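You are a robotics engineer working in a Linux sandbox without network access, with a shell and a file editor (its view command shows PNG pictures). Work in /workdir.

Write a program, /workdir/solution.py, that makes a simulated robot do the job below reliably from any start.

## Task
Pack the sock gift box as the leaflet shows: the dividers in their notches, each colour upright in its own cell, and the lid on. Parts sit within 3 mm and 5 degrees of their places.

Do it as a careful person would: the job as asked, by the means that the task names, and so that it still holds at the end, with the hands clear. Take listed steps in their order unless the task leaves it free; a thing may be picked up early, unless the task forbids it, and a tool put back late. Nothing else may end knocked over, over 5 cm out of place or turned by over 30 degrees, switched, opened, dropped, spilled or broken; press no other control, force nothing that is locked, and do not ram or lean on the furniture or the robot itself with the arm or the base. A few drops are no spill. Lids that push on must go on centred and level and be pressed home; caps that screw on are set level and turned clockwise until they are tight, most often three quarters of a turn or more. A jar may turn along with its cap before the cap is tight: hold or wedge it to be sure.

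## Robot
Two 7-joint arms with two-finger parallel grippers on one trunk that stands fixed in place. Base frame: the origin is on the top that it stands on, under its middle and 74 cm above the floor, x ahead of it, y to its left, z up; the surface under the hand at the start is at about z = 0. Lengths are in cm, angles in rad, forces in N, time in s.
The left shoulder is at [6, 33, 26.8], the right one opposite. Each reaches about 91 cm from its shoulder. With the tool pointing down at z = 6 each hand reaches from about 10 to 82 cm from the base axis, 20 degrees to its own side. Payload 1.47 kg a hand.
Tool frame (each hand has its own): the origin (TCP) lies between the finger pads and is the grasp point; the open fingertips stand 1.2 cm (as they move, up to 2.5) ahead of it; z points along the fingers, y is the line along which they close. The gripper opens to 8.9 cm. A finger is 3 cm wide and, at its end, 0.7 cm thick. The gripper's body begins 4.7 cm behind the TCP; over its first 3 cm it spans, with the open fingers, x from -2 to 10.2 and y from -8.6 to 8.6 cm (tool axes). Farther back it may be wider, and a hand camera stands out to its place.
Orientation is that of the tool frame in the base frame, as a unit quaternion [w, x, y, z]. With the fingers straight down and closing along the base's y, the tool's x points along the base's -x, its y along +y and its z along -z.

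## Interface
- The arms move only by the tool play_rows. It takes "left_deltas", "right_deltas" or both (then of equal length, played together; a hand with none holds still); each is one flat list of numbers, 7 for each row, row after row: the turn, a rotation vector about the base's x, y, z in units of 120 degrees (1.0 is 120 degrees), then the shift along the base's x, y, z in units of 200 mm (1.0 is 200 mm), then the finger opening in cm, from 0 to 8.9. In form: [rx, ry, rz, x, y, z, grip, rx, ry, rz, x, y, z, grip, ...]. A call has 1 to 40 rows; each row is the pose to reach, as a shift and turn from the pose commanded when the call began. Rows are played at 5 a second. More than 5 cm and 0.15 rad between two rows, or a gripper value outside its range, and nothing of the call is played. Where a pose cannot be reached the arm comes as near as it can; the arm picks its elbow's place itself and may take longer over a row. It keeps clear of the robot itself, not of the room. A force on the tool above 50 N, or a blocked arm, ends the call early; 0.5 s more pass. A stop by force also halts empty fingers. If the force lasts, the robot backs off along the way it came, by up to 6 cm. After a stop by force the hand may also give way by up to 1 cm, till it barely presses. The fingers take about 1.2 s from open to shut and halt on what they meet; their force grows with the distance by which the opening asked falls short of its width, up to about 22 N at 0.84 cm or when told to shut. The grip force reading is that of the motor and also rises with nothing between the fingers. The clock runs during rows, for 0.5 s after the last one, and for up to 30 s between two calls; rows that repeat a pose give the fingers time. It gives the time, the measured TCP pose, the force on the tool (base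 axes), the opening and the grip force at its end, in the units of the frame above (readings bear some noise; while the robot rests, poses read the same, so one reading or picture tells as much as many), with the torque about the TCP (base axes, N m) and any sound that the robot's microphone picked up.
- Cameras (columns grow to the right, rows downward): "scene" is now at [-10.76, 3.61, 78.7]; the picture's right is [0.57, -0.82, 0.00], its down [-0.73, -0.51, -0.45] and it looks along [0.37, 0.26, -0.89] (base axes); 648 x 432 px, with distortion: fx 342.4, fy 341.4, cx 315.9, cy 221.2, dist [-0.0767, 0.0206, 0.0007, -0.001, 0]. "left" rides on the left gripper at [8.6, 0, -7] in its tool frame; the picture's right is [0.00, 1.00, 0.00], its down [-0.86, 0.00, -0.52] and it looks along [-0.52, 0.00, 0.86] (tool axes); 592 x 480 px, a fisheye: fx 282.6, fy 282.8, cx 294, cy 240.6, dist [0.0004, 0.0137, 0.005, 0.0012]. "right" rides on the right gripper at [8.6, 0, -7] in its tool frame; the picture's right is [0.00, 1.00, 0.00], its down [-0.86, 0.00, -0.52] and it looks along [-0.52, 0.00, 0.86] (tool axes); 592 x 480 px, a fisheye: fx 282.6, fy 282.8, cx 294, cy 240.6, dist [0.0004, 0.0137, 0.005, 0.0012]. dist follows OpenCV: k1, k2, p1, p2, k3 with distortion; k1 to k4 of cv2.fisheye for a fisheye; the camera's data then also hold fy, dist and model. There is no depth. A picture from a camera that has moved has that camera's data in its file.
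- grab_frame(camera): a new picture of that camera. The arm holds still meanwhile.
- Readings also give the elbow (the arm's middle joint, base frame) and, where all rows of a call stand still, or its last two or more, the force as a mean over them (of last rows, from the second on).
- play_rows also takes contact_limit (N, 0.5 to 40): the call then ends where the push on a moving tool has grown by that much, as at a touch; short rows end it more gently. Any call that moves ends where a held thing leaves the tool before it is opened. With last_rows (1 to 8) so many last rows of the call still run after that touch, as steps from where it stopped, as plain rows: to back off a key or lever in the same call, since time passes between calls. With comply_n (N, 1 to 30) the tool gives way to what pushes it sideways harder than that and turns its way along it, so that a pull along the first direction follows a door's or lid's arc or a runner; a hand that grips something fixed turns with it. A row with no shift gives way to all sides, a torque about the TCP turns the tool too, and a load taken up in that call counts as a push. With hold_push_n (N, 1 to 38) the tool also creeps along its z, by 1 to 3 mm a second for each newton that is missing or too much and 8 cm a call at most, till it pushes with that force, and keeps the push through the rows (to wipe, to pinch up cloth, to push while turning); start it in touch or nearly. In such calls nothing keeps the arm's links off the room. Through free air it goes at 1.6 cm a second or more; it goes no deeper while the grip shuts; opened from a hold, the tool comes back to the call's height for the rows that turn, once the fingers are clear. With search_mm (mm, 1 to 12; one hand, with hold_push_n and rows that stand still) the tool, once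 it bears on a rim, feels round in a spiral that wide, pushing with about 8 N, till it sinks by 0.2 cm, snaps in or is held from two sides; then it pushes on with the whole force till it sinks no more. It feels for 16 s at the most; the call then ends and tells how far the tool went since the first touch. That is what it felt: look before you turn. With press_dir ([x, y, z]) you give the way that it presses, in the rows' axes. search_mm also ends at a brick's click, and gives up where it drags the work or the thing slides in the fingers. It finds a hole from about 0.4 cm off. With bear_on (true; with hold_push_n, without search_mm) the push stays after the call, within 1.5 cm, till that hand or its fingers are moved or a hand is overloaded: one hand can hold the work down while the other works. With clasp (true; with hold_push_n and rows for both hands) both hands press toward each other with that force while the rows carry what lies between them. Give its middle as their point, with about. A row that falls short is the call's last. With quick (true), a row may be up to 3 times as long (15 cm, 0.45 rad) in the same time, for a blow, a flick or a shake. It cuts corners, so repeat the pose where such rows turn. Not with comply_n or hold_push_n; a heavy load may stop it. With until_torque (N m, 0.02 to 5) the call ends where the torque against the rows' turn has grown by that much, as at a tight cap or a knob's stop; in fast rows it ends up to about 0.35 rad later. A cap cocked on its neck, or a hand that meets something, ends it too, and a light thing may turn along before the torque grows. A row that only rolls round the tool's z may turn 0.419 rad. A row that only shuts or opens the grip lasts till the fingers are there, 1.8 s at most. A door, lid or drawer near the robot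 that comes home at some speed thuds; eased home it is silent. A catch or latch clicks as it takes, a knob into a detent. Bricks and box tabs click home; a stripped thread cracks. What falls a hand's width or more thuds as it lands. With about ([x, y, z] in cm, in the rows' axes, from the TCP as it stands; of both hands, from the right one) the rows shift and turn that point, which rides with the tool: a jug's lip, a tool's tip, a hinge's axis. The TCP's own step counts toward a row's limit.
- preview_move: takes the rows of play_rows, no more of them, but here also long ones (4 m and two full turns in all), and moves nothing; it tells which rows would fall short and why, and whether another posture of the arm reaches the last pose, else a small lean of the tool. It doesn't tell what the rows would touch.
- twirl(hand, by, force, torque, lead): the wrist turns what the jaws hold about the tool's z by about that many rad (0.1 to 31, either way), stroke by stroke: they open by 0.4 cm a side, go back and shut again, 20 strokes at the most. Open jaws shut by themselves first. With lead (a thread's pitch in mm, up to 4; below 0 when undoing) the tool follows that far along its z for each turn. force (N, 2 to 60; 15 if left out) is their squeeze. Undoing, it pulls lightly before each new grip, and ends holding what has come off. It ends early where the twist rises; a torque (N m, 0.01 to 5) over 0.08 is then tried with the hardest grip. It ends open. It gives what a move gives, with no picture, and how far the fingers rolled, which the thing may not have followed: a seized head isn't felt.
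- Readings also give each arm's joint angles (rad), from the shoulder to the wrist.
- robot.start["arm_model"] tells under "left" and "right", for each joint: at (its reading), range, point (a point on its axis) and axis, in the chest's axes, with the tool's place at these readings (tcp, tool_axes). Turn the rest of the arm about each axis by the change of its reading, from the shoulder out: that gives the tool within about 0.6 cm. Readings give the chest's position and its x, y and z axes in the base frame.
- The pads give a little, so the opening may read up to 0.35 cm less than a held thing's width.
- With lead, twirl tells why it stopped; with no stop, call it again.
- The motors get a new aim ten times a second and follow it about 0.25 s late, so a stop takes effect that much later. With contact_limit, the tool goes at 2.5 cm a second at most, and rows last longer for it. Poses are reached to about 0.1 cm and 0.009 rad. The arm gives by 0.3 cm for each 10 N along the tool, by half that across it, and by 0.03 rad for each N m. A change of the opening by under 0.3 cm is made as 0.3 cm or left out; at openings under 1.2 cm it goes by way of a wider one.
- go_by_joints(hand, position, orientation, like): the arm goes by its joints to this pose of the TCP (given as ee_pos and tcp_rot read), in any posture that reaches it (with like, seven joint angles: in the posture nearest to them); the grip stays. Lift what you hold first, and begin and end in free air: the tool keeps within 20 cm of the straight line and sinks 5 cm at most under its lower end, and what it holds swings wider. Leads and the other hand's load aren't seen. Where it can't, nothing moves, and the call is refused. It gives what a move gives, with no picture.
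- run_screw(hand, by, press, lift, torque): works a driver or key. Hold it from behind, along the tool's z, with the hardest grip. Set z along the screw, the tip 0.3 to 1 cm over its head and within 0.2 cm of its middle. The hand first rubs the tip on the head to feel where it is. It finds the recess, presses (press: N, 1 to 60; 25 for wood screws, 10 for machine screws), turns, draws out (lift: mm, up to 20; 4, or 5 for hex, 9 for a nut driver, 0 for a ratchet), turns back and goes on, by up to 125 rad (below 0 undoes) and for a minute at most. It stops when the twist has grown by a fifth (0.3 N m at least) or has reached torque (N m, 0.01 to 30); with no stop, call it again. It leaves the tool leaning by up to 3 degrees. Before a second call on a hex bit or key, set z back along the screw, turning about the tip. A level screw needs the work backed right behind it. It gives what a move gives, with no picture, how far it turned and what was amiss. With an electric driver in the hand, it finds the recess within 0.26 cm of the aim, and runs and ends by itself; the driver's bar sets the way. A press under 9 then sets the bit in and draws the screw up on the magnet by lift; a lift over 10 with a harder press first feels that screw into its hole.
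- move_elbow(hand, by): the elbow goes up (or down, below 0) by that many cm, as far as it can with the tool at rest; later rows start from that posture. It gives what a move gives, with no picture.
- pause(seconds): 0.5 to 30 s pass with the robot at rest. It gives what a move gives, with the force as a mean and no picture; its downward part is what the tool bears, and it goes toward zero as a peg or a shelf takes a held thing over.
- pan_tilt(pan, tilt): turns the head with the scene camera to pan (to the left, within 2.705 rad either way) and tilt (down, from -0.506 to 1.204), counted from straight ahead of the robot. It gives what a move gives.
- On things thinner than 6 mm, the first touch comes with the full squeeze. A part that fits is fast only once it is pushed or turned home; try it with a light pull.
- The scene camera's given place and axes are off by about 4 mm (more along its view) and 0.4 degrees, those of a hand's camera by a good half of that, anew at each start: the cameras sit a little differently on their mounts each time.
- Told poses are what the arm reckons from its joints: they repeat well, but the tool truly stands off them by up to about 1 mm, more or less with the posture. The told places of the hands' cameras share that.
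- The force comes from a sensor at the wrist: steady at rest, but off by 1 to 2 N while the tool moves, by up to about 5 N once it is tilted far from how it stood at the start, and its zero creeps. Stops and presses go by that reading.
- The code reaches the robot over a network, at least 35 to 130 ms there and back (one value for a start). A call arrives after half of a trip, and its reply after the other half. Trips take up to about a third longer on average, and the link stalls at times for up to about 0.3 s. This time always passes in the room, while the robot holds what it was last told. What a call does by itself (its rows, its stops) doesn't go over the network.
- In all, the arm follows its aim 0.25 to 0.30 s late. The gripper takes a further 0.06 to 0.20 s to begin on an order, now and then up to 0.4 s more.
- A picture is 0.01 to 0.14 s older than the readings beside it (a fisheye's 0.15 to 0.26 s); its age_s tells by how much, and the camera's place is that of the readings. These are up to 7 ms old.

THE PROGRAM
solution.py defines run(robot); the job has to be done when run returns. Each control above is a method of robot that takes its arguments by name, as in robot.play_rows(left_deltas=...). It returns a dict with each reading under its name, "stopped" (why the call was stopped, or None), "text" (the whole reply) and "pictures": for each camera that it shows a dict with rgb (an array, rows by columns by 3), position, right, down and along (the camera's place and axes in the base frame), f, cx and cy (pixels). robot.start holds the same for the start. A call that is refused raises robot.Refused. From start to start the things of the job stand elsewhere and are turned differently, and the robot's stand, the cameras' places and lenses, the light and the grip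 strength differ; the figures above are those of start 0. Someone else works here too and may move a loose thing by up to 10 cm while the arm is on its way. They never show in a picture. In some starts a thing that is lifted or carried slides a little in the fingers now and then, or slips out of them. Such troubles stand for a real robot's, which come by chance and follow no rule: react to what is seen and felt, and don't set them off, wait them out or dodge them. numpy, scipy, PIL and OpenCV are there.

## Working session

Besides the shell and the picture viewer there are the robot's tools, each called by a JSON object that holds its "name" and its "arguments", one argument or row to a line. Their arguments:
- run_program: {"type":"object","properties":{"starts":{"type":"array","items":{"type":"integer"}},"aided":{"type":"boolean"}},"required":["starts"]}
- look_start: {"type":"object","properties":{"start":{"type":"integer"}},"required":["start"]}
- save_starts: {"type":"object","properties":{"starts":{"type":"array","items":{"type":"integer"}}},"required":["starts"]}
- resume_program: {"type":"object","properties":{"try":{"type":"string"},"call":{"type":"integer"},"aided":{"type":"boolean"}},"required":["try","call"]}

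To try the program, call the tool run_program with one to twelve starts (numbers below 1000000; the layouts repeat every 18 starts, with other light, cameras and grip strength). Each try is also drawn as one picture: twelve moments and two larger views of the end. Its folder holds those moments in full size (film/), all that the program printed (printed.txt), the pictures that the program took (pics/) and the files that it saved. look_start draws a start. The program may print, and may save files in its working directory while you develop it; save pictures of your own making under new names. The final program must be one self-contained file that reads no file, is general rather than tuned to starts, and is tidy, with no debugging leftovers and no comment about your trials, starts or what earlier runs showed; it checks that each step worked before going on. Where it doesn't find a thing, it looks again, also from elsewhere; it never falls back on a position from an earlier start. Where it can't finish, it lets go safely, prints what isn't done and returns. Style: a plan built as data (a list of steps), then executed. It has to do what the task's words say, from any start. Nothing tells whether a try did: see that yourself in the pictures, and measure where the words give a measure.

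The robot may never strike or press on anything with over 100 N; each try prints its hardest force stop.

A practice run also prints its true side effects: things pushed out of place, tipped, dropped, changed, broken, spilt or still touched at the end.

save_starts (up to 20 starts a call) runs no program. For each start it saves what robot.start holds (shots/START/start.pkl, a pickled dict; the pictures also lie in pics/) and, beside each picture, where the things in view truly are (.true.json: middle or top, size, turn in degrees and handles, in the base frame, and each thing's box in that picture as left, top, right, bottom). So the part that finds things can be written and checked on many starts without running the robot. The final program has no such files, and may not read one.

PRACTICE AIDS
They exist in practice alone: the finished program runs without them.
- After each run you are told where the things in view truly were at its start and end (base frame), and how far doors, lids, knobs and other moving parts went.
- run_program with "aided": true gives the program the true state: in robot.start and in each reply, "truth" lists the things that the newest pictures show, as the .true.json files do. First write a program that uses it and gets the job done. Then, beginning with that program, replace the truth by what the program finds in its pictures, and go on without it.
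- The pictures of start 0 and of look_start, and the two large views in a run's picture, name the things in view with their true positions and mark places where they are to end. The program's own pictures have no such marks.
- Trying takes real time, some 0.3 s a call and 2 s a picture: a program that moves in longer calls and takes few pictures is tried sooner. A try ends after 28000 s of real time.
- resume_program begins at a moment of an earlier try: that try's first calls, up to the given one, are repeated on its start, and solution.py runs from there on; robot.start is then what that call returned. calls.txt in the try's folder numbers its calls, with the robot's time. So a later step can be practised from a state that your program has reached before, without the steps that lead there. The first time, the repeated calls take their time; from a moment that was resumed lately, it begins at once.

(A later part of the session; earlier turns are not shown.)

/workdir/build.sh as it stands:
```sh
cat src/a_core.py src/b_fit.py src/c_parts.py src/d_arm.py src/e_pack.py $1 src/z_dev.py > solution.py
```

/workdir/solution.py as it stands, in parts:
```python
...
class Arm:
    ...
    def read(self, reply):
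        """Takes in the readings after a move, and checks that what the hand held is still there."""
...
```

```bash
cd /workdir; cat src/d_arm.py; sed -n 1,300p src/e_pack.py
```

```text
# ------------------------------------------------------------------ the arms


class Trouble(Exception):
    """Something did not go as planned; the step looks afresh and tries again."""


class Arm:
    """One arm. It moves in polar coordinates round its own base, so that the wrist never has to wind past its stop.

    `reach` is the range of the wrist's distance from the base, `twist` the middle of the range of the hand's
    heading, counted from the direction in which the arm points. It rests at the polar place `rest`, in the posture `rest_joints`."""

    def __init__(self, robot, name, reach, twist, rest, rest_joints):
        self.robot, self.name, self.reach, self.twist = robot, name, reach, twist
        self.base = np.add(robot.start["arm_model"][name]["point"][0], robot.start["chest position"])[:2]
        self.rest = self.from_polar([*rest, twist, 0, 0])
        self.eye = Eye()
        self.tool, self.holding, self.held_width = None, None, 0
        self.read(robot.start)
        self.aim, self.opening, self.rest_joints = self.tool, WIDE, rest_joints

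    def read(self, reply):
        """Takes in the readings after a move, and checks that what the hand held is still there."""
        w, x, y, z = reply[self.name + "_tcp_rot"]
        before, self.tool = self.tool, pose(reply[self.name + "_ee_pos"], Rotation.from_quat([x, y, z, w]).as_rotvec())
        self.width, self.joints = reply[self.name + "_grip_width"], reply[self.name + "_joint angles"]
        just_lost = self.holding and "left the tool" in (reply["stopped"] or "")
        if just_lost or self.holding and self.width < self.held_width / 2:
            lost, self.holding, self.aim = self.holding, None, self.tool
            lost.lose(self.tool if just_lost else before)
            note("SLIP", lost.name, self.name, self.tool[:3, 3])
            raise Trouble(f"the {lost.name} slipped from the fingers")

    def polar(self, tool):
        """Distance, direction, height, heading from that direction, and lean about two axes."""
        dx, dy = tool[:2, 3] - self.base
        direction = np.arctan2(dy, dx)
        turn = tool @ inverse(tool_down(0, 0, 0))
        heading = np.arctan2(turn[1, 0] - turn[0, 1], turn[0, 0] + turn[1, 1])
        lean = turn_of(flat(0, 0, 0, -heading) @ turn)[:2]
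        return np.array([np.hypot(dx, dy), direction, tool[2, 3], self.twist + wrap(heading - direction - self.twist), *lean])

    def from_polar(self, p):
        x, y = self.base + p[0] * np.array([np.cos(p[1]), np.sin(p[1])])
        return flat(x, y, p[2], p[1] + p[3]) @ pose(turn=(p[4], p[5], 0)) @ tool_down(0, 0, 0)

    def above(self, point, height, twist):
        """The pose over a point, or as near to it as the arm reaches with ease."""
        distance, direction = self.polar(tool_down(*point))[:2]
        distance = np.clip(distance, self.reach[0] + 7, self.reach[1] - 7)
        return self.from_polar([distance, direction, height, self.twist + twist, 0, 0])

    def strain(self, tool):
        """How awkward a pose is for the arm: 0 if easy, infinite if out of reach."""
        distance = np.linalg.norm(place(tool, -WRIST * Z)[:2] - self.base)
        spare = min(distance - self.reach[0], self.reach[1] - distance)
        wound = abs(self.polar(tool)[3] - self.twist)
        if spare < 0 or wound > 2.9:
            return np.inf
        return max(0, 1 - spare / 3) + max(0, wound - 2.2)

    def path(self, targets, step, turn):
        """Poses from the present aim through the targets, at most `step` cm and `turn` rad apart."""
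        poses, a = [], self.polar(self.aim)
        for b in map(self.polar, targets):
            d = b - a
            length = np.linalg.norm([d[0], d[1] * max(a[0], b[0]), d[2]])
            angle = np.hypot(d[1] + d[3], np.hypot(d[4], d[5])) + abs(d[1] + d[3]) * np.hypot(d[4], d[5]) / 4
            count = int(np.ceil(max(length / step, angle / turn, 1)))
            poses += [self.from_polar(a + d * k / count) for k in range(1, count + 1)]
            a = b
        return poses

    def rows(self, poses):
        values = [[*turn_of(T @ inverse(self.aim)) / np.radians(120), *(T[:3, 3] - self.aim[:3, 3]) / 20, self.opening]
                  for T in poses]
        return {self.name + "_deltas": np.ravel(values).tolist()}

    def reaches(self, *targets):
        """Whether the robot itself reckons that it can pass through these poses."""
        reply = self.robot.preview_move(**self.rows(self.path(targets, 25, 0.9)))
        return "fall short" not in reply["text"]

    def move(self, *targets, step=3.5, touch=None):
        """Moves through the targets and comes to rest; with `touch` (N) only until it meets something.
        Tells whether it arrived."""
        poses = self.path(targets, step, 0.12)
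        poses += poses[-1:] * 2
        while poses:
            count = 40 if all(apart(T, self.aim)[1] < 2.8 for T in poses[:40]) else 23
            batch, poses = poses[:count], poses[count:]
            reply = self.robot.play_rows(**self.rows(batch), **({"contact_limit": touch} if touch else {}))
            self.read(reply)
            if reply["stopped"] or any("out of reach" in key for key in reply):
                row = min(batch, key=lambda T: apart(T, self.tool)[0])
                on_line = touch and apart(row, self.tool)[0] < 0.5
                self.aim = raised(row, self.tool[2, 3] - row[2, 3]) if on_line else self.tool
                return False
            self.aim = batch[-1]
        if len(targets) > 1:
            self.aim = between(self.aim, self.tool, 0.25 if apart(self.aim, self.tool)[0] < 0.22 else 0.8)
        return True

    def over(self, target, height):
        """The way to a pose: up to that height, across, and down."""
        return [raised(T, max(0, height - T[2, 3])) for T in (self.aim, target)] + [target]

    def travel(self, target, height=CLEAR):
        if not self.move(*self.over(target, height)):
            raise Trouble(f"the {self.name} arm was stopped on its way")

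    def feel_way(self, *targets):
        if not self.move(*targets, step=0.5, touch=5):
            raise Trouble(f"the {self.name} hand met something")

    def wipe(self, target, push):
        """Moves to the target while it pushes down with that force (N)."""
        self.read(self.robot.play_rows(**self.rows(self.path([self.aim] * 5 + [target] * 2, 0.5, 0.12)), hold_push_n=push))
        self.aim = self.tool

    def set_opening(self, opening):
        self.opening, self.holding = opening, None
        self.move(self.aim)

    def grip(self, part, width):
        self.set_opening(0)
        found = self.width
        if abs(found - width) > max(0.2, 0.08 * width):
            self.let_go(found + 1.5)
            raise Trouble(f"the grip on the {part.name} was {found} cm wide")
        self.holding, self.held_width = part, found

    def let_go(self, opening):
        """Eases the grip first, since a light thing can follow one finger through the first stroke."""
        self.set_opening(min(self.width + 0.4, WIDE))
        self.set_opening(min(opening, WIDE))

    def rise(self, height):
        if self.aim[2, 3] < height:
            self.move(raised(self.aim, height - self.aim[2, 3]), step=1.5)

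    def take_posture(self, target, joints):
        x, y, z, w = Rotation.from_matrix(target[:3, :3]).as_quat().tolist()
        self.read(self.robot.go_by_joints(hand=self.name, position=target[:3, 3].tolist(), orientation=[w, x, y, z], like=joints))
        self.aim = target if apart(target, self.tool)[0] < 0.3 else self.tool

    def rests(self):
        return apart(self.aim, self.rest)[0] < 1

    def go_to_rest(self):
        """Out of the way, by its joints if the hand is level or cannot go straight. The elbow drifts as the arm works,
        so it also takes its first posture again."""
        if not self.rests() and (tilt_of(self.aim) < 2 or not self.move(*self.over(self.rest, CLEAR))):
            self.rise(33)
        if np.abs(np.subtract(self.joints, self.rest_joints)).max() > 0.3:
            self.take_posture(self.rest, self.rest_joints)

    def look(self):
        picture = self.robot.grab_frame(camera=self.name)["pictures"][self.name]
        return View(picture, self.eye, [place(self.tool, piece) for piece in finger_pieces(self.width)])


# ------------------------------------------------------------------- packing

LOOKOUTS = [tool_down(24, 54, 21), tool_down(24, 56, 21, np.pi / 2), tool_down(34, 50, 21), tool_down(30, 25, 21)]
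SITES = [np.array([28, y, 0]) for y in (30, 52, 5, -20)]    # from over these, the hands see the whole work area
# How the hands stand to pass a part: the right one level, the left one over its fingertips with the camera turned away.
EXCHANGE = {"right": tool_down(29.5, 19.5, 23.5, -2, -np.pi / 2), "left": tool_down(29.5, 19.5, 23.5, -2)}


class Way:
    """How a part is to be moved: by which arm, with which grip, and where to (`spot`, or else its seat), turned how.

    `finish` is what is done with it once it is lifted. From then on, `source` is the tool's pose at that moment, `held` the part's pose in the tool's frame
    at that moment, and `seen` that pose as it was last seen."""

    def __init__(self, cost, arm, grip, turn, spot, finish):
        self.cost, self.arm, self.grip, self.turn, self.spot, self.finish = cost, arm, grip, turn, spot, finish
        self.source, self.held, self.seen, self.troubles = None, None, None, 0

    def begin(self, source, held):
        self.source, self.held, self.seen = source, held, held
        return self


class Packer:
    def __init__(self, robot, parts):
        self.robot, self.parts, self.box, self.eye, self.way = robot, parts, Box(), Eye(), None
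        # The left arm works with its wrist turned over, which lets it reach close in.
        self.left = Arm(robot, "left", (13, 49), np.radians(-25), (30, np.radians(80), 22), [0.2, -0.4, -1.3, 2.15, 2.7, -1.15, 0.1])
        self.right = Arm(robot, "right", (24, 69), -np.pi, (32, np.radians(-15), 28), [-0.26, -0.3, 0, 2.2, 0, 1.3, 0])
        self.arms = self.left, self.right
        self.backdrop, self.rack, self.failed_poses = np.full(GROUND.shape[:2], np.inf), [], []
        self.fixtures = [(flat(*arm.base), (0, 0, 6, 40)) for arm in self.arms] + [(flat(0, 0), (0, 0, 4, 80))]

    # Getting ready

    def get_ready(self):
        """Brings both arms into their working postures, clear of the scene camera's sight."""
        for arm in self.arms:
            arm.rise(33)
        self.right.take_posture(self.right.rest, self.right.rest_joints)
        self.left.take_posture(tool_down(12, 68, 33), [-1.4, -0.3, 0, 2.2, 0, 1.3, 1.7])
        self.left.take_posture(self.left.rest, self.left.rest_joints)
        for arm in self.arms:
            arm.rest_joints = arm.joints
        self.robot.pan_tilt(pan=0.4, tilt=1.1)

    def find_box(self):
        self.survey()
        for lookout in reversed(LOOKOUTS):
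            if self.box.pose is not None:
                return
            self.left.travel(lookout)
            self.box.pose = self.box.find(self.left.look())
        raise Trouble("the box was not found")

    def calibrate(self, arm):
        """Looks at the box from four sides, and finds the seat of the camera that makes the pictures agree."""
        self.make_way(arm)
        views = []
        for height, twist in (22, 0), (13, -1.4), (13, 0), (13, 1.4):
            arm.travel(arm.above(self.box.pose[:3, 3], height, twist), 13)
            views.append(arm.look())
            self.see_box(views[-1])
        rims = [Evidence(view, view.rgb[..., 1],
                         lambda x, view=view: (place(level_change(self.box.pose, x), RIM_OUTLINE), view.camera(x[3:])))
                for view in views]
        for shift in lattice((0, 0.5, -0.5), (0, 0.5, -0.5)):
            x = fit(rims, [1, 1, 0.1, 0.3, 0.3, 0.3, 0.005, 0.005, 0.005], (13, 9, 6, 4, 2, 2), [0, 0, 0, *shift, 0, 0, 0, 0])
            note("calibrated", arm.name, x * 10, [(int(e.hits(x).sum()), int(e.inside.sum())) for e in rims])
            if all(rim.hits(x).sum() > 0.7 * rim.inside.sum() for rim in rims):
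                arm.eye.mount, self.box.pose = x[3:], level_change(self.box.pose, x)
                note.eyes(self)
                return
        raise Trouble(f"the {arm.name} camera's pictures of the box do not agree")

    def calibrate_head(self):
        """Finds the seat of the scene camera that shows the box where the hands have measured it, if it shows the box at all."""
        view = self.look_from_head()
        seen = self.box.see(view)
        if seen is None or apart(seen, self.box.pose)[0] > 3:
            return
        rim = Evidence(view, view.rgb[..., 1], lambda x: (place(self.box.pose, RIM_OUTLINE), view.camera(x)))
        shift = (self.box.pose - seen)[:3, 3] @ view.told[:3, :3]
        self.eye.mount = fit([rim], [0.5, 0.5, 0.5, 0.007, 0.007, 0.007], (4, 3, 2, 2), [*shift, 0, 0, 0])
        note("calibrated head", shift, self.eye.mount, rim.hits(self.eye.mount).mean())
        note.eyes(self)

    def make_way(self, working=None):
        for arm in self.arms:
            if arm is not working:
                arm.go_to_rest()

    # Looking

    def loose(self):
        return [part for part in self.parts if part not in self.box.contents]

    def standing(self, but=None):
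        """The solids of the loose parts whose poses are known."""
        return [(part.pose, part.shape) for part in self.loose() if part is not but and part.pose is not None]

    def others(self, part):
        """The solids of all else that is known, the box apart."""
        return self.fixtures + self.standing(part) + [(self.box.pose @ other.seat, other.shape) for other in self.box.contents]

    def find_standing(self, part, view):
        """The part's pose if it stands as it should outside the box, or None."""
        alike = [(other.pose, other.shape) for other in self.loose()
                 if other is not part and other.pose is not None and not isinstance(other, Roll)]
        return part.find(view, (clearance(GROUND + 2 * Z, self.fixtures + [self.box.solid()] + alike) > 1) & (self.backdrop > 0))

    def see_box(self, view, covers=()):
        found = self.box.see(view, covers)
        if found is None:
            self.survey()
            raise Trouble("the box is not in sight")
        if apart(found, self.box.pose)[0] > 1.5: note("BOX MOVED", self.box.pose[:2, 3], found[:2, 3])
        self.box.pose = found

    def look_from_head(self):
        self.make_way()
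        return View(self.robot.grab_frame(camera="scene")["pictures"]["scene"], self.eye)

    def survey(self):
        """Notes roughly where the box, the lid and the loose rolls are now."""
        view = self.look_from_head()
        box = self.box.see(view)
        if box is not None and (self.box.pose is None or apart(box, self.box.pose)[0] > 1.5):
            if self.box.pose is not None: note("BOX MOVED (scene)", self.box.pose[:2, 3], box[:2, 3])
            self.box.pose = box
        for part in reversed(self.loose()) if self.box.pose is not None else ():
            unsuited = isinstance(part, Divider) or part.pose is not None and (part.fallen(part.pose) or self.box.holds(part.pose))
            found = None if unsuited else self.find_standing(part, view)
            if found is not None and (part.pose is None or apart(found, part.pose)[0] > 2):
                if part.pose is not None: note("MOVED (scene)", part.name, part.pose[:2, 3], found[:2, 3])
                part.pose = found
        return view

    def map_backdrop(self):
        """Notes how far each place is from the big things that stand beyond the work, such as the leaflet and cartons."""
        view = self.survey()
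        tone = view.at(cv2.GaussianBlur(view.tone, (0, 0), 1.5), GROUND)
        covered = ((np.abs(tone[..., :2]).max(-1) > 0.07) | (tone[..., 2] > 0.2)) & (GROUND[..., 0] > 42)
        covered &= in_sight(view, GROUND.reshape(-1, 3), self.standing()).reshape(covered.shape)
        covered = cv2.morphologyEx(np.uint8(covered), cv2.MORPH_OPEN, np.ones((5, 9)))
        self.backdrop = cv2.distanceTransform(1 - covered, cv2.DIST_L2, 3) - cv2.distanceTransform(covered, cv2.DIST_L2, 3)
        note.backdrop(self)

    def look_over(self, part, view):
        """Looks for the part where it should stand. Dividers look alike, so all loose ones are told apart afresh."""
        kin = [other for other in self.loose() if isinstance(part, Divider) and isinstance(other, Divider) and other is not part]
        for other in kin:
            other.pose = None if other.pose is None else other.refine(view, other.pose, 0.55)
        for other in sorted(kin + [part], key=lambda other: -other.shape[0]):
            if other.pose is None:
                other.pose = self.find_standing(other, view)
                if isinstance(other, Divider) and other.pose is not None and clearance(other.pose[None, :3, 3], self.rack)[0] > 0:
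                    self.rack.append((raised(other.pose, -other.pose[2, 3]), SLOT_SHAPE))

    def face(self, site, heading, height=21):
        """A picture of a site, taken in about that heading by whichever hand gets there easily, or None."""
        options = [(self.cost(arm, tool, 0, self.fixtures) + back / 5 + abs(turn) + 0.5 * arm.rests(), arm, tool)
                   for arm in self.arms for turn in (0, 0.5, -0.5) for back in (0, 7, 14)
                   for tool in [flat(*site[:2], 0, heading + turn) @ tool_down(-back, 0, height)]]
        for cost, arm, tool in sorted(options, key=lambda option: option[0]):
            if cost < 6:
                self.make_way(arm)
                arm.opening = 0
                if arm.reaches(*arm.over(tool, height)):
                    arm.travel(tool, height)
                    return arm.look()
        return None

    def seek(self, part, site):
        """Looks round a site for the part, however it may lie. Unless it is seen to stand as it should,
        a second round follows, about where it seems to be."""
        views, guesses = [], [self.box.pose @ other.seat for other in self.loose() if other.shape == part.shape]
        for headings in (0, -2.1, 2.1), (1, 3.1, -1):
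            fresh = [view for view in (self.face(site, heading) for heading in headings) if view]
            views += fresh
            if not isinstance(part, Divider):
                guesses = [T for T in (self.find_standing(part, view) for view in fresh) if T is not None] + guesses
                found = part.confirmed(views, guesses)
                if found is not None:
                    part.pose = found
                    note.seek(self, part, views, site)
                    return
            found = part.seek(views, site, self.backdrop > 2, self.others(part)) if len(views) > 1 else None
            if found is not None:
                part.pose, site = found, found[:3, 3]
            note.seek(self, part, views, site)

    def locate(self, part):
        """Finds the part: where it was lost, else where such parts stand, else anywhere."""
        if isinstance(part, Divider) and part.pose is not None and lies(part.pose):
            part.lose(part.pose)
        if part.pose is None and part.near is not None:
            self.seek(part, part.near)
        elif part.pose is not None and not isinstance(part, Divider):
            self.survey()
        if part.pose is None and not isinstance(part, Divider):
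            self.survey()
        for lookout in LOOKOUTS:
            if part.pose is None:
                self.make_way(self.left)
                self.left.travel(lookout)
                self.look_over(part, self.left.look())
        for site in SITES:
            if part.pose is None:
                self.seek(part, site)
        part.near = None
        if part.pose is None:
            raise Trouble(f"the {part.name} was not found")

    def prefer_standing(self, part):
        """If a divider has fallen against a like one that still stands, that one goes first."""
        if isinstance(part, Divider) and lies(part.pose):
            fallen, core = part.pose, place(backed(part.pose, -part.HEIGHT / 2), part.core)
            for other in self.loose():
                if other.shape == part.shape and other.pose is not None and not lies(other.pose):
                    if clearance(core, [(other.pose, other.shape)]).min() < 4 and core[:, 2].mean() < other.pose[2, 3] + 3:
                        part.pose, other.pose = other.pose, fallen
                        return

    def post_watcher(self, part):
        """The right hand's camera watches a divider from the side, since the left one sees it only edge on."""
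        x, y = (self.box.pose @ part.seat)[:2, 3]
        post = tool_down(x + 7, y - 21.5, 16, np.pi)
        if isinstance(part, Divider) and apart(post, self.right.aim)[0] > 2:
            self.right.opening = 0
            self.right.move(*self.right.over(post, CLEAR))

    def views_of_seat(self, arm, part):
        """Pictures of the part's seat, the first by that arm, all brought to agree on where the box is."""
        views = [arm.look()]
        self.see_box(views[0], part.covers(arm.tool @ self.way.seen if arm.holding else self.box.pose @ part.seat))
        if isinstance(part, Divider):
            self.post_watcher(part)
            views.append(self.right.look())
            box = self.box.refine(views[1], self.box.pose)
            if box is not None:
                views[1].told = self.box.pose @ inverse(box) @ views[1].told
        return views

    def sits(self, part):
        """Whether a part that was let go over its seat sits there."""
        seat = self.box.pose @ part.seat
        if part.near is None or np.linalg.norm(part.near[:2] - seat[:2, 3]) > 5:
            return False
        arm = min(self.arms, key=lambda arm: apart(arm.aim, seat)[0])
        if np.linalg.norm((arm.aim - seat)[:2, 3]) > 8:
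            arm = self.left
            self.make_way(arm)
            arm.travel(arm.above(seat[:3, 3], 16, 0), 19)
        views = self.views_of_seat(arm, part)
        seat = self.box.pose @ part.seat
        found = part.seated(views, seat)
        note.check(part, seat, found)
        return found is not None and apart(found, seat)[0] < 0.22 and apart(found, seat)[1] < 0.06

    # Choosing a way

    def arms_for(self, part):
        return self.arms if isinstance(part, Roll) else [self.left]

    def solids(self, part):
        """What the hand has to keep clear of while it moves that part."""
        table = flat(0, 0, -10.5), (200, 200, 0, 10)
        return self.others(part) + self.rack + [table] + ([self.box.solid()] if isinstance(part, Roll) else self.box.walls())

    def cost(self, arm, tool, opening, solids):
        """How awkward and tight a pose is, and whether it has led to trouble before."""
        strain = arm.strain(tool)
        if strain == np.inf:
            return strain
        body, fingers = place(tool, HAND_BODY), place(tool, np.vstack(finger_pieces(opening)))
        gap, room = clearance(fingers, solids).min(), clearance(body, solids).min()
        if min(gap, room) < 0:
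            return np.inf
        room = min(room, clearance(body, self.fixtures).min() - 1.5)
        backdrop = on_map(self.backdrop, np.vstack([body, fingers])).min()
        failures = sum(apart(tool, T)[0] < 3 for T in self.failed_poses if turned_alike(tool, T))
        return strain + 3 * max(0, 0.8 - gap) + 0.3 * max(0, 3 - room) + max(0, 4 - backdrop) ** 2 / 4 + 3 * failures

    def goal(self, part, way):
        return (self.box.pose @ part.seat if way.spot is None else way.spot) @ way.turn

    def opening_for(self, part, start):
        if isinstance(part, Divider) and lies(start):
            return part.HEIGHT + 1.2
        return part.release if self.box.holds(start) and not part.fallen(start) else part.opening

    def ways(self, part, arm, grips, start, spot):
        """All ways for that arm from a start to a spot, or else to the seat."""
        solids, goal = self.solids(part), self.box.pose @ part.seat if spot is None else spot

        def holds(T, grip, opening, entry=()):
            for turn in part.turns:
```

```bash
cd /workdir; sed -n 300,670p src/e_pack.py; cat src/z_dev.py
```

```text
            for turn in part.turns:
                tool = T @ turn @ grip
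                cost = max(self.cost(arm, each, opening, solids) for each in [tool] + [T @ turn @ step @ grip for step in entry])
                if cost < np.inf:
                    yield cost + 2 * (np.pi - tilt_of(tool)), arm.polar(tool)[3], turn

        for cost, grip in grips:
            picks = holds(start, grip, self.opening_for(part, start))
            puts = holds(goal, grip, part.release, part.entry(grip)[1:3] if spot is None else ())
            for (cost_1, twist_1, turn_1), (cost_2, twist_2, turn_2) in itertools.product(picks, puts):
                yield Way(cost + cost_1 + cost_2 + 0.1 * abs(twist_1 - twist_2), arm, turn_1 @ grip, turn_2 @ turn_1.T,
                          spot, self.put_in if spot is None else self.relay)

    def best_way(self, part, start, spot=None, grips=None):
        """The easiest way that the robot itself reckons it can go, or None. Ways like one that it cannot go come later."""
        ways = []
        for arm in self.arms_for(part):
            upright = part.grips if spot is None else part.relay_grips
            lying = part.lying_grips if arm is self.left else ()
            ways += self.ways(part, arm, grips or (lying if lies(start) else upright), start, spot)
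        for _ in range(30):
            if not ways:
                break
            best = min(ways, key=lambda way: way.cost)
            arm, goal = best.arm, self.goal(part, best)
            pick, put = start @ best.grip, goal @ best.grip
            entry = [goal @ T @ best.grip for T in part.entry(best.grip)] if spot is None else []
            takes = arm.reaches(*arm.over(pick, CLEAR))
            if takes and arm.reaches(*arm.over(pick, CLEAR), raised(pick, 8), raised(put, 8), *entry, put):
                note(part.name, arm.name, "cost %.1f" % best.cost, "relay" if spot is not None else "", "after %d" % _ if _ else "")
                return best
            for way in [way for way in ways if way.arm is arm]:
                this, failed = (way.turn @ way.grip, best.turn @ best.grip) if takes else (way.grip, best.grip)
                way.cost += 3 * turned_alike(this, failed)
                if np.abs(this - failed).max() < 1e-6:
                    ways.remove(way)
        return None

    def free_spots(self, part):
        """Places on the table with room for a roll, the roomiest and nearest to the box first."""
        places = level_grid(1, 1, (27, 18), (16, 34)).reshape(-1, 3)
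        room = clearance(places, self.others(part) + [self.box.solid()])
        merit = np.minimum(room, 6) - 0.05 * np.linalg.norm(places - (self.box.pose @ flat(20, 0))[:3, 3], axis=1)
        for _ in range(10):
            best = np.where(room > 3.3, merit, -np.inf).argmax()
            if room[best] > 3.3:
                yield flat(*places[best, :2])
            room[np.linalg.norm(places - places[best], axis=1) < 5] = 0

    def room_round(self, part, points):
        """How much room a fallen part would have with its core at these points."""
        backdrop = on_map(self.backdrop, points.reshape(-1, 3)).reshape(points.shape[:-1])
        return np.minimum(clearance(points, self.others(part) + self.rack + self.box.walls()), backdrop) - part.shape[2]

    def free_ground(self, part):
        """A fallen part's pose, shifted to where it has room to drop flat on the table within easy reach."""
        core = place(backed(part.pose, -part.HEIGHT / 2), part.core)
        shifts = level_grid(0, 1, (26, 30), (18, 44)).reshape(-1, 3) - [*core.mean(0)[:2], core[:, 2].min() - max(1.2, part.shape[2])]
        ground = (core + shifts[:, None]) * [1, 1, 0] + Z
        room = np.minimum(self.room_round(part, ground), clearance(ground, [self.box.solid()])).min(1)
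        stretch = [np.abs(np.linalg.norm(ground.mean(1)[:, :2] - arm.base, axis=1) - np.mean(arm.reach)) for arm in self.arms_for(part)]
        return pose(shifts[(np.minimum(room, 6) - 0.15 * np.max(stretch, 0)).argmax()]) @ part.pose

    def choose(self, part):
        """A way to the seat. Failing that, what has fallen over is lifted to be stood up, or laid where that can be done,
        and a roll goes by a free spot."""
        self.make_way()
        way = None if part.fallen(part.pose) else self.best_way(part, part.pose)
        if way is None and part.passed_on(part.pose):
            way = self.best_way(part, part.pose, raised(part.pose, 8))
            if way is not None:
                way.finish = self.stand_up
            if not isinstance(part, Lid) and (way is None or way.cost > 5):
                aside = self.best_way(part, part.pose, self.free_ground(part), part.any_grips(part.pose))
                way = aside if way is None or aside and aside.cost + 2 < way.cost else way
                note("  LAY", way and way.finish.__name__)
        by_spot = isinstance(part, Roll) and not lies(part.pose) and (way is None or way.cost > 5)
        for spot in self.free_spots(part) if by_spot else ():
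            onward = self.best_way(part, spot)
            relay = onward and self.best_way(part, part.pose, spot)
            if relay:
                way = relay if way is None or relay.cost + onward.cost + 1 < way.cost else way
                break
        return way

    # Moving a part

    def drag_clear(self, part):
        """Slides a fallen part with the shut fingertips away from what leaves the fingers no room round it.
        Tells whether that could be done."""
        middle, solids = backed(part.pose, -part.shape[3] / 2), self.others(part) + self.rack + self.box.walls()
        shifts = level_grid(0, 1, (0, 0), (12, 12)).reshape(-1, 3)
        swept = place(middle, part.core) + np.linspace(0, 1, 13)[:, None, None, None] * shifts[:, None]
        room = np.minimum(self.room_round(part, swept), 4)
        merit = room[-1].mean(1) - 0.05 * np.linalg.norm(shifts, axis=1) - 9 * (room.min((0, 2)) < min(room[0].min() - 0.1, 0.5))
        shift = pose(shifts[merit.argmax()])
        tips = [tool_down(*middle[:3, 3] + (part.shape[2] + fingertip(0) + 0.3) * Z, yaw_of(middle) + turn) for turn in (0, np.pi)]
        options = [(max(self.cost(arm, raised(T, 2), 0, solids) for T in (tool, shift @ tool)), arm, tool) for arm in self.arms for tool in tips]
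        cost, arm, tool = min(options, key=lambda option: option[0])
        note("  DRAG", shift[:2, 3], arm.name, cost)
        if cost == np.inf or np.linalg.norm(shift[:3, 3]) < 1.5:
            return False
        part.lose(middle)
        arm.opening = 0
        arm.travel(raised(tool, CLEAR - tool[2, 3]))
        arm.feel_way(raised(tool, 4))
        arm.move(raised(tool, -1), step=0.25, touch=2)
        arm.wipe(shift @ arm.aim, 3)
        part.lose(arm.aim)
        arm.rise(CLEAR)
        return True

    def pick(self, part, way):
        """Takes the part and lifts it."""
        arm, stands = way.arm, part.pose
        part.lose(stands)
        arm.opening = self.opening_for(part, stands)
        lookout = raised(backed(stands @ way.grip, 2.5), 3.5)
        self.failed_poses.append(stands @ way.grip)
        arm.travel(raised(lookout, max(0, CLEAR - lookout[2, 3])))
        arm.feel_way(lookout)
        self.failed_poses.pop()
        if not part.fallen(stands) and not part.passed_on(stands):
            self.post_watcher(part)
            seen = part.refine(arm.look(), stands)
            if seen is None or apart(seen, stands)[0] > 3:
                raise Trouble(f"the {part.name} is not where it was")
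            stands = min((seen @ turn for turn in part.turns), key=lambda T: apart(T, stands)[1])
        tool, by_edges = stands @ way.grip, isinstance(part, Divider) and lies(stands)
        self.failed_poses.append(tool)
        arm.feel_way(raised(backed(tool, 2.5), 2.5), backed(tool, 2.5))
        arm.move(backed(tool, -0.7 * by_edges), step=0.25 if by_edges else 0.5, touch=2 if by_edges else 5)
        if arm.aim[2, 3] > tool[2, 3] + 0.4:
            raise Trouble(f"the fingers met something on the way to the {part.name}")
        if by_edges:
            arm.move(raised(arm.aim, 0.1))
        elif way.spot is None or lies(stands):
            seen = part.at_grip(arm.look(), stands)
            if seen is None or apart(seen, stands)[0] > 0.25: note("  at grip", None if seen is None else (inverse(stands) @ seen)[:3, 3])
            if seen is None or apart(seen, stands)[0] > 0.6:
                part.pose = seen if lies(stands) else None
                raise Trouble(f"the {part.name} is not between the fingers as expected")
            stands = seen
        arm.grip(part, part.HEIGHT if by_edges else part.width)
        self.failed_poses.pop()
        held = inverse(arm.aim) @ stands
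        self.way = way.begin(arm.aim, pose((0, -(held @ way.grip)[1, 3], 0)) @ held)
        arm.move(raised(arm.aim, 1.5), raised(arm.aim, 7.8), step=1)
        if arm.aim[2, 3] < way.source[2, 3] + 5:
            raise Trouble(f"the {part.name} could not be lifted")

    def hover(self, part, way):
        """Brings the part over its seat, and looks how it sits in the hand and where the box is."""
        arm = way.arm
        for _ in range(4):
            end = self.goal(part, way) @ inverse(way.seen)
            if np.linalg.norm((end - arm.aim)[:2, 3]) > 2:
                arm.travel(raised(end, part.carry), end[2, 3] + part.carry)
            arrived = arm.move(*arm.over(raised(end, part.approach), end[2, 3] + part.approach), step=0.5, touch=5)
            views = self.views_of_seat(arm, part)
            found = part.in_hand(views, arm.tool @ way.held, arm.tool)
            found = part.in_hand(views, arm.tool @ way.seen, arm.tool) if found is None else found
            if found is None:
                note("  IN HAND: none")
                raise Trouble(f"the {part.name} cannot be made out in the hand")
            note.in_hand(part, arm, found, way.held)
            way.seen = inverse(arm.tool) @ found
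            shift, turn = apart(self.goal(part, way) @ inverse(way.seen), end)
            if arrived and shift < 0.5 and turn < 0.03:
                return
        if not arrived:
            raise Trouble(f"the {part.name} met something over its place")

    def lower(self, part, way, nudge):
        """Lowers the part along its entry and pushes it home. Tells whether it got there."""
        arm, poses = way.arm, part.entry(way.grip, way.troubles)
        entry = [self.goal(part, way) @ flat(*nudge) @ T @ inverse(way.seen) for T in poses]
        end = raised(entry[-1], -poses[-1][2, 3])
        if not arm.move(entry[0], step=0.6, touch=5):
            note("  STOPPED early", arm.tool[2, 3] - end[2, 3])
            return False
        for T in entry[1:]:
            if not any(arm.move(T, step=0.18, touch=push) for push in part.pushes):
                note("  STOPPED in entry", arm.tool[:3, 3] - T[:3, 3], arm.tool[2, 3] - end[2, 3])
                return False
        for push in part.pushes:
            arm.move(raised(end, -0.6), step=0.18, touch=push)
            if arm.tool[2, 3] - end[2, 3] > 0.2: note("  STOPPED %.2f" % (arm.tool[2, 3] - end[2, 3]), nudge, push)
        return arm.tool[2, 3] - end[2, 3] < 0.3

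    def draw_box_clear(self, part, arm):
        """Slides the box by a seated divider, if it stands so near an arm's base that hands and lid have little room."""
        shifts = level_grid(0, 0.5, (0, 0), (2.5, 2.5)).reshape(-1, 3)
        outline = place(self.box.pose, lattice(np.linspace(-12.25, 12.25, 11), (-6.45, -3, 0, 3, 6.45), [1])) + shifts[:, None]
        merit = (np.minimum(clearance(outline, self.fixtures).min(1), 4.5) - 0.6 * np.linalg.norm(shifts, axis=1) +
                 3 * np.minimum(clearance(outline, self.standing(part)).min(1), 2))
        shift = pose(shifts[merit.argmax()])
        if shift[:3, 3].any():
            note("  DRAW", shift[:2, 3])
            before = arm.aim
            arm.move(shift @ before, step=0.2, touch=10)
            self.box.pose = flat(*(arm.aim - before)[:2, 3]) @ self.box.pose

    def put_in(self, part, way):
        """If it stops short, it may just have slid in the fingers, so the second try only looks again; later ones are nudged."""
        for nudge in [(0, 0), (0, 0), *part.nudges]:
            self.hover(part, way)
            if self.lower(part, way, nudge):
                if isinstance(part, Divider):
                    self.draw_box_clear(part, way.arm)
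                part.lose(self.goal(part, way))
                way.arm.let_go(part.release)
                way.arm.rise(way.arm.aim[2, 3] + 7)
                return
            way.troubles += 1
        self.failed_poses.append(self.goal(part, way) @ way.grip)
        raise Trouble(f"the {part.name} does not go in")

    @staticmethod
    def set_down(arm, tool):
        """Lowers what the hand holds at that pose of the tool until it bears, and lets it go."""
        arm.travel(raised(tool, 7.8), tool[2, 3] + 7.8)
        if arm.move(raised(tool, 2.5), step=0.6, touch=4):
            arm.move(raised(tool, -1), step=0.2, touch=4)
        arm.let_go(arm.width + 1.5)
        arm.rise(arm.aim[2, 3] + 9)

    def relay(self, part, way):
        self.set_down(way.arm, self.goal(part, way) @ inverse(way.held))
        part.pose = way.spot
        if isinstance(part, Divider) or part.fallen(way.spot):
            part.lose(way.spot)

    @staticmethod
    def pass_on(part, giver, taker, tool):
        """The taker comes along its fingers to that pose and takes the part over."""
        taker.opening = min(part.width + 3.2, WIDE)
        taker.travel(backed(tool, 6), tool[2, 3])
        taker.feel_way(tool)
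        taker.grip(part, part.width)
        giver.let_go(giver.width + 2)
        giver.move(backed(giver.aim, 6), step=1)

    def pass_to_right(self, part, held):
        """The right hand takes the end of a part that the left holds lying, and rolls back until its camera is on top."""
        rolled = lambda angle: EXCHANGE["right"] @ pose(turn=(0, 0, angle))
        options = [(angle, rolled(angle) @ inverse(held @ turn @ part.end_grip)) for angle in np.linspace(-2, 2, 41) for turn in part.turns]
        angle, tool = min(options, key=lambda option: apart(option[1], EXCHANGE["left"])[1] + abs(option[0]) / 10)
        self.left.travel(tool, tool[2, 3])
        self.pass_on(part, self.left, self.right, rolled(angle))
        self.right.move(*(rolled(angle * share) for share in np.linspace(1, 0, 7)))

    def stand_up(self, part, way):
        """Passes a part that the left hand took lying to the right one, which carries a roll on upright and hands a divider back."""
        taker = self.right if isinstance(part, Roll) else self.left
        self.make_way()
        self.right.take_posture(raised(backed(EXCHANGE["right"], 6), 9), [2.4, 1.1, -1.6, 2.7, -0.2, -1.4, 1.2])
        self.pass_to_right(part, way.held)
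        start = self.right.aim @ inverse(part.end_grip)
        spots = self.free_spots(part) if isinstance(part, Roll) else [None]
        grips = [(cost, grip) for cost, grip in part.grips if grip[2, 2] < -0.99]
        ways = [way for spot in spots for way in self.ways(part, taker, grips, start, spot)
                if apart(start @ way.grip, EXCHANGE[taker.name])[1] < 0.14 and way.grip[0, 3] >= 0]
        if not ways:
            raise Trouble(f"no arm can carry the {part.name} on")
        onward = min(ways, key=lambda way: way.cost)
        if taker is self.left:
            self.pass_on(part, self.right, self.left, start @ onward.grip)
        self.way = onward.begin(way.source if onward.spot is None else self.goal(part, onward) @ onward.grip, inverse(onward.grip))
        self.make_way(taker)

    # The steps

    def pack(self, part):
        """Moves the part until it is seen to sit in its seat."""
        for tries in range(8):
            if not any(arm.holding for arm in self.arms):
                if self.sits(part):
                    return self.box.contents.append(part)
                self.locate(part)
                self.prefer_standing(part)
                way = self.choose(part)
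                cramped = way is not None and way.cost > 2.5 and lies(part.pose) and tries < 2
                if (cramped or way is None and part.passed_on(part.pose)) and self.drag_clear(part):
                    continue
                if way is None:
                    part.lose(part.pose)
                    raise Trouble(f"no arm reaches the {part.name} and its place")
                self.pick(part, way)
            self.way.finish(part, self.way)
        raise Trouble(f"the {part.name} does not sit right")

    def recheck(self):
        """Looks once more at all rolls before the lid goes on, and packs again what has been disturbed."""
        view = self.face(place(self.box.pose, 2 * Y), yaw_of(self.box.pose) + np.pi / 2, 15)
        if view is None:
            raise Trouble("no hand gets a view of the box")
        self.see_box(view)
        for part in [part for part in self.box.contents if isinstance(part, Roll)]:
            seat = self.box.pose @ part.seat
            found = part.refine(view, seat)
            note.check(part, seat, found)
            if found is None or apart(found, seat)[0] > 0.25:
                note("RECHECK", part.name)
                self.box.contents.remove(part)
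                part.lose(seat)
        for part in self.loose():
            if isinstance(part, Roll):
                self.pack(part)

    def back_off(self, for_good=False):
        """Takes the arms to their rest. A part is kept in hand through one trouble; else it is put back."""
        self.robot.pause(seconds=1.5)
        for arm in self.arms:
            arm.move(arm.aim)
            if arm.opening == 0 and arm.width > 0.15:
                part, carrier = arm.holding, self.way is not None and arm is self.way.arm
                if carrier:
                    self.way.troubles += 1
                if for_good or not part or not carrier or self.way.troubles > 1:
                    self.set_down(arm, self.way.source if carrier else raised(arm.aim, -8))
                    if part:
                        part.lose(arm.aim)
            arm.rise(19)
        self.make_way()

    def attempt(self, action, *arguments):
        """Does one step, several times if need be. Gives None, or what kept it from being done."""
        reason = None
        for _ in range(6):
            try:
                if reason:
                    self.back_off()
                action(*arguments)
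                return None
            except (Trouble, self.robot.Refused) as trouble:
                note("TROUBLE", trouble)
                reason = str(trouble)
        return reason


def run(robot):
    dividers = [Divider("long divider", flat(0, 0, FLOOR), 23.5)]
    dividers += [Divider("short divider", flat(x * PITCH, 0, FLOOR, np.pi / 2), 11.9) for x in (1, 0, -1)]
    rolls = [Roll(colour, flat((k % 4 - 1.5) * PITCH, (0.5 - k // 4) * PITCH, FLOOR)) for k, colour in enumerate(COLOURS)]
    lid = Lid("lid", flat(0, 0, SHOULDER))
    packer = Packer(robot, dividers + rolls + [lid])
    note.packer = packer
    plan = [("bring the arms into their working postures", packer.get_ready),
            ("find the box", packer.find_box),
            ("calibrate the right hand's camera", packer.calibrate, packer.right),
            ("calibrate the left hand's camera", packer.calibrate, packer.left),
            ("calibrate the scene camera", packer.calibrate_head),
            ("map what stands beyond the work", packer.map_backdrop),
            *((f"set a {part.name} into its notches", packer.pack, part) for part in dividers),
            *((f"stand the {part.name} in its cell", packer.pack, part) for part in rolls),
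            ("check all rolls once more", packer.recheck),
            ("put the lid on", packer.pack, lid),
            ("take the hands clear", packer.make_way)]
    for number, (_, action, *arguments) in enumerate(plan):
        reason = packer.attempt(action, *arguments)
        if reason:
            note("FAILED", plan[number][0])
            packer.attempt(packer.back_off, True)
            print(f"Stopped: {reason}. Not done: {'; '.join(step[0] for step in plan[number:])}.")
            return
    print("The box is packed and closed.")


# ---- development only
import pickle as _pickle, time as _time
class _Note:
    r = None; lines = []; seeks = []; hook = None; limit = 900
    def __call__(s, *a):
        if s.r is not None: s.lines.append(' '.join([str(len(s.r._log) - 1)] + [str(x).replace('array', '').replace('np.float64', '') for x in a]))
    def eyes(s, p): _pickle.dump({c: (e.mount, e.table) for c, e in dict(left=p.left.eye, right=p.right.eye, scene=p.eye).items()}, open('eyes.pkl', 'wb'))
    def backdrop(s, p): cv2.imwrite('backdrop.png', np.uint8(np.clip(p.backdrop * 20 + 128, 0, 255))[::-1, ::-1])
    def preview(s, arm, a, b): s('  preview fails', arm.name, arm.polar(a), arm.polar(b), s.r._log[-1][2]['text'][22:150])
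    def truth(s, part, P):
        c = place(P, [0, 0, dict(Divider=1.9, Roll=3.1, Lid=3.2)[type(part).__name__]])
        L = [t for l in s.r._log[-3:] if isinstance(l[2], dict) for t in l[2].get('truth', []) if part.name.replace(' roll', '') in t['name']]
        if not L: return ''
        t = min(L[::-1], key=lambda t: np.linalg.norm(c - t['centre']))
        return f"err {c - t['centre']} tilt {t['tilt']} vs {np.degrees(tilt_of(P)):.1f}"
    def in_hand(s, part, arm, P, G):
        D = inverse(arm.tool) @ P @ inverse(G); a = np.degrees(turn_of(D)[1])
        s('  SLID' if abs(a) > 1.5 or abs(D[2, 3]) > .25 else '  in hand', D[:3, 3], '%.1f' % a, s.truth(part, P))
    def check(s, part, seat, P):
        s('  check', None if P is None else ((inverse(seat) @ P)[:3, 3], s.truth(part, P)))
    def seek(s, p, part, views, site):
        T = [(t['centre'], t['yaw'], t['tilt']) for t in s.r.truth if part.name.replace(' roll', '') in t['name'] and np.linalg.norm(np.subtract(t['centre'], site)[:2]) < 25 and t['centre'][2] != 2.3]
        P = part.pose
        s('  SEEK', part.name, site, None if P is None else (place(P, [0, 0, dict(Divider=1.9, Roll=3.1, Lid=3.2)[type(part).__name__]]), round(np.degrees(tilt_of(P)))), 'truth', T)
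        s.seeks.append(dict(n=len(views), i=len(s.r._log) - 1, name=part.name, site=site, others=p.others(part), box=p.box.pose)); _pickle.dump(s.seeks, open('seeks.pkl', 'wb'))
note = _Note()
class _Logged:
    def __init__(s, robot):
        s._r, s.start, s.Refused, s._log = robot, robot.start, robot.Refused, []
        s.truth = {}
        if 'arm_model' not in s.start:
            s.start = dict(robot.pause(seconds=0.5), arm_model={h: dict(point=[[6, y, -26.8]]) for h, y in (('left', 33), ('right', -33))})
        s._note('start', {}, s.start)
    def _note(s, name, kw, rep):
        s._log.append((name, kw, {k: ({c: {a: b for a, b in p.items() if a != 'rgb'} for c, p in v.items()} if k == 'pictures' else v) for k, v in rep.items()}))
        if rep.get('truth'): s.truth = rep['truth']
    def __getattr__(s, name):
        def call(**kw):
            if len(s._log) > note.limit: raise SystemError('too many calls')
            try:
                rep = (note.hook and note.hook(s._r, name, kw)) or getattr(s._r, name)(**kw)
            except s.Refused as e:
                s._log.append((name, kw, str(e))); raise
            s._note(name, kw, rep)
            return rep
        return call
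_run = run
def run(robot):
    np.set_printoptions(precision=2, suppress=True, linewidth=200)
    note.r = r = _Logged(robot); note.lines = []; note.seeks = []
    try:
        _run(r)
    finally:
        _pickle.dump(r._log, open('log.pkl', 'wb')); open('notes.txt', 'w').write('\n'.join(note.lines) + '\n')
        print('cpu %.0f' % _time.process_time())
```

```bash
cd /workdir; sh build.sh; python -c "import ast;ast.parse(open('solution.py').read())"; cp -r src src_v9; cat dev/n.sh; cat dev/mk.sh; cat dev/drop.py
```

```text
# notable lines of a run's notes
for d in runs/$1*; do echo "== $d"; grep -E "STOP|TROUBLE|MOVED|FAILED|none|None|SEEK|seek|RECHECK|DROP |DRAG|at grip|relay$3" $d/notes.txt | sed 's/divider//; s/truth/T/; s/  */ /g' | cut -c1-${2:-150}; done
# build with emulated drops: sh dev/mk.sh "{4:(1,.5)}"
sh build.sh; cat dev/drop.py >> solution.py; echo "note.hook = _Dropper($1); note.limit = ${2:-1500}" >> solution.py


# ---- development only: emulated drops
class _Dropper:
    """groups: list of (indices to choose from, how many, share of drops that come in the lift)"""
    def __init__(s, groups): s.groups, s.plan, s.n, s.last = groups, None, 0, None
    def __call__(s, r, name, kw):
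        if s.plan is None:
            g = np.random.default_rng(int(abs(r.start['left_ee_pos'][0] * 1000 + r.start['right_ee_pos'][1] * 77777)) + int(r.start['pictures']['scene']['rgb'].sum()))
            s.plan = {int(i): ((0, g.uniform(.65, 1)) if g.random() < p else (1, g.uniform(.05, .95))) for idx, n, p in s.groups for i in g.choice(idx, n, False)}
            note('DROPS', s.plan)
        if name != 'play_rows': return None
        p = note.packer
        for arm in p.arms:
            key = arm.name + '_deltas'
            if key in kw and arm.holding:
                i = p.parts.index(arm.holding)
                if s.last is not p.way: s.last, s.n = p.way, -1
                s.n += 1
                if i in s.plan and s.n >= s.plan[i][0]:
                    rows = np.reshape(kw[key], (-1, 7)).copy()
                    k = int(s.plan.pop(i)[1] * (len(rows) - 3))
                    rows = rows[:k + 3]; rows[k:, 6] = min(arm.width + 2.5, 8.9)
                    r.play_rows(**{key: rows.ravel().tolist()})
                    r.pause(seconds=1)
                    rep = r.play_rows(**{key: [0, 0, 0, 0, 0, 0, 0] * 2})
                    note('DROP', arm.holding.name, s.n, k, rep[arm.name + '_ee_pos'])
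                    return dict(rep, stopped='left the tool')
```

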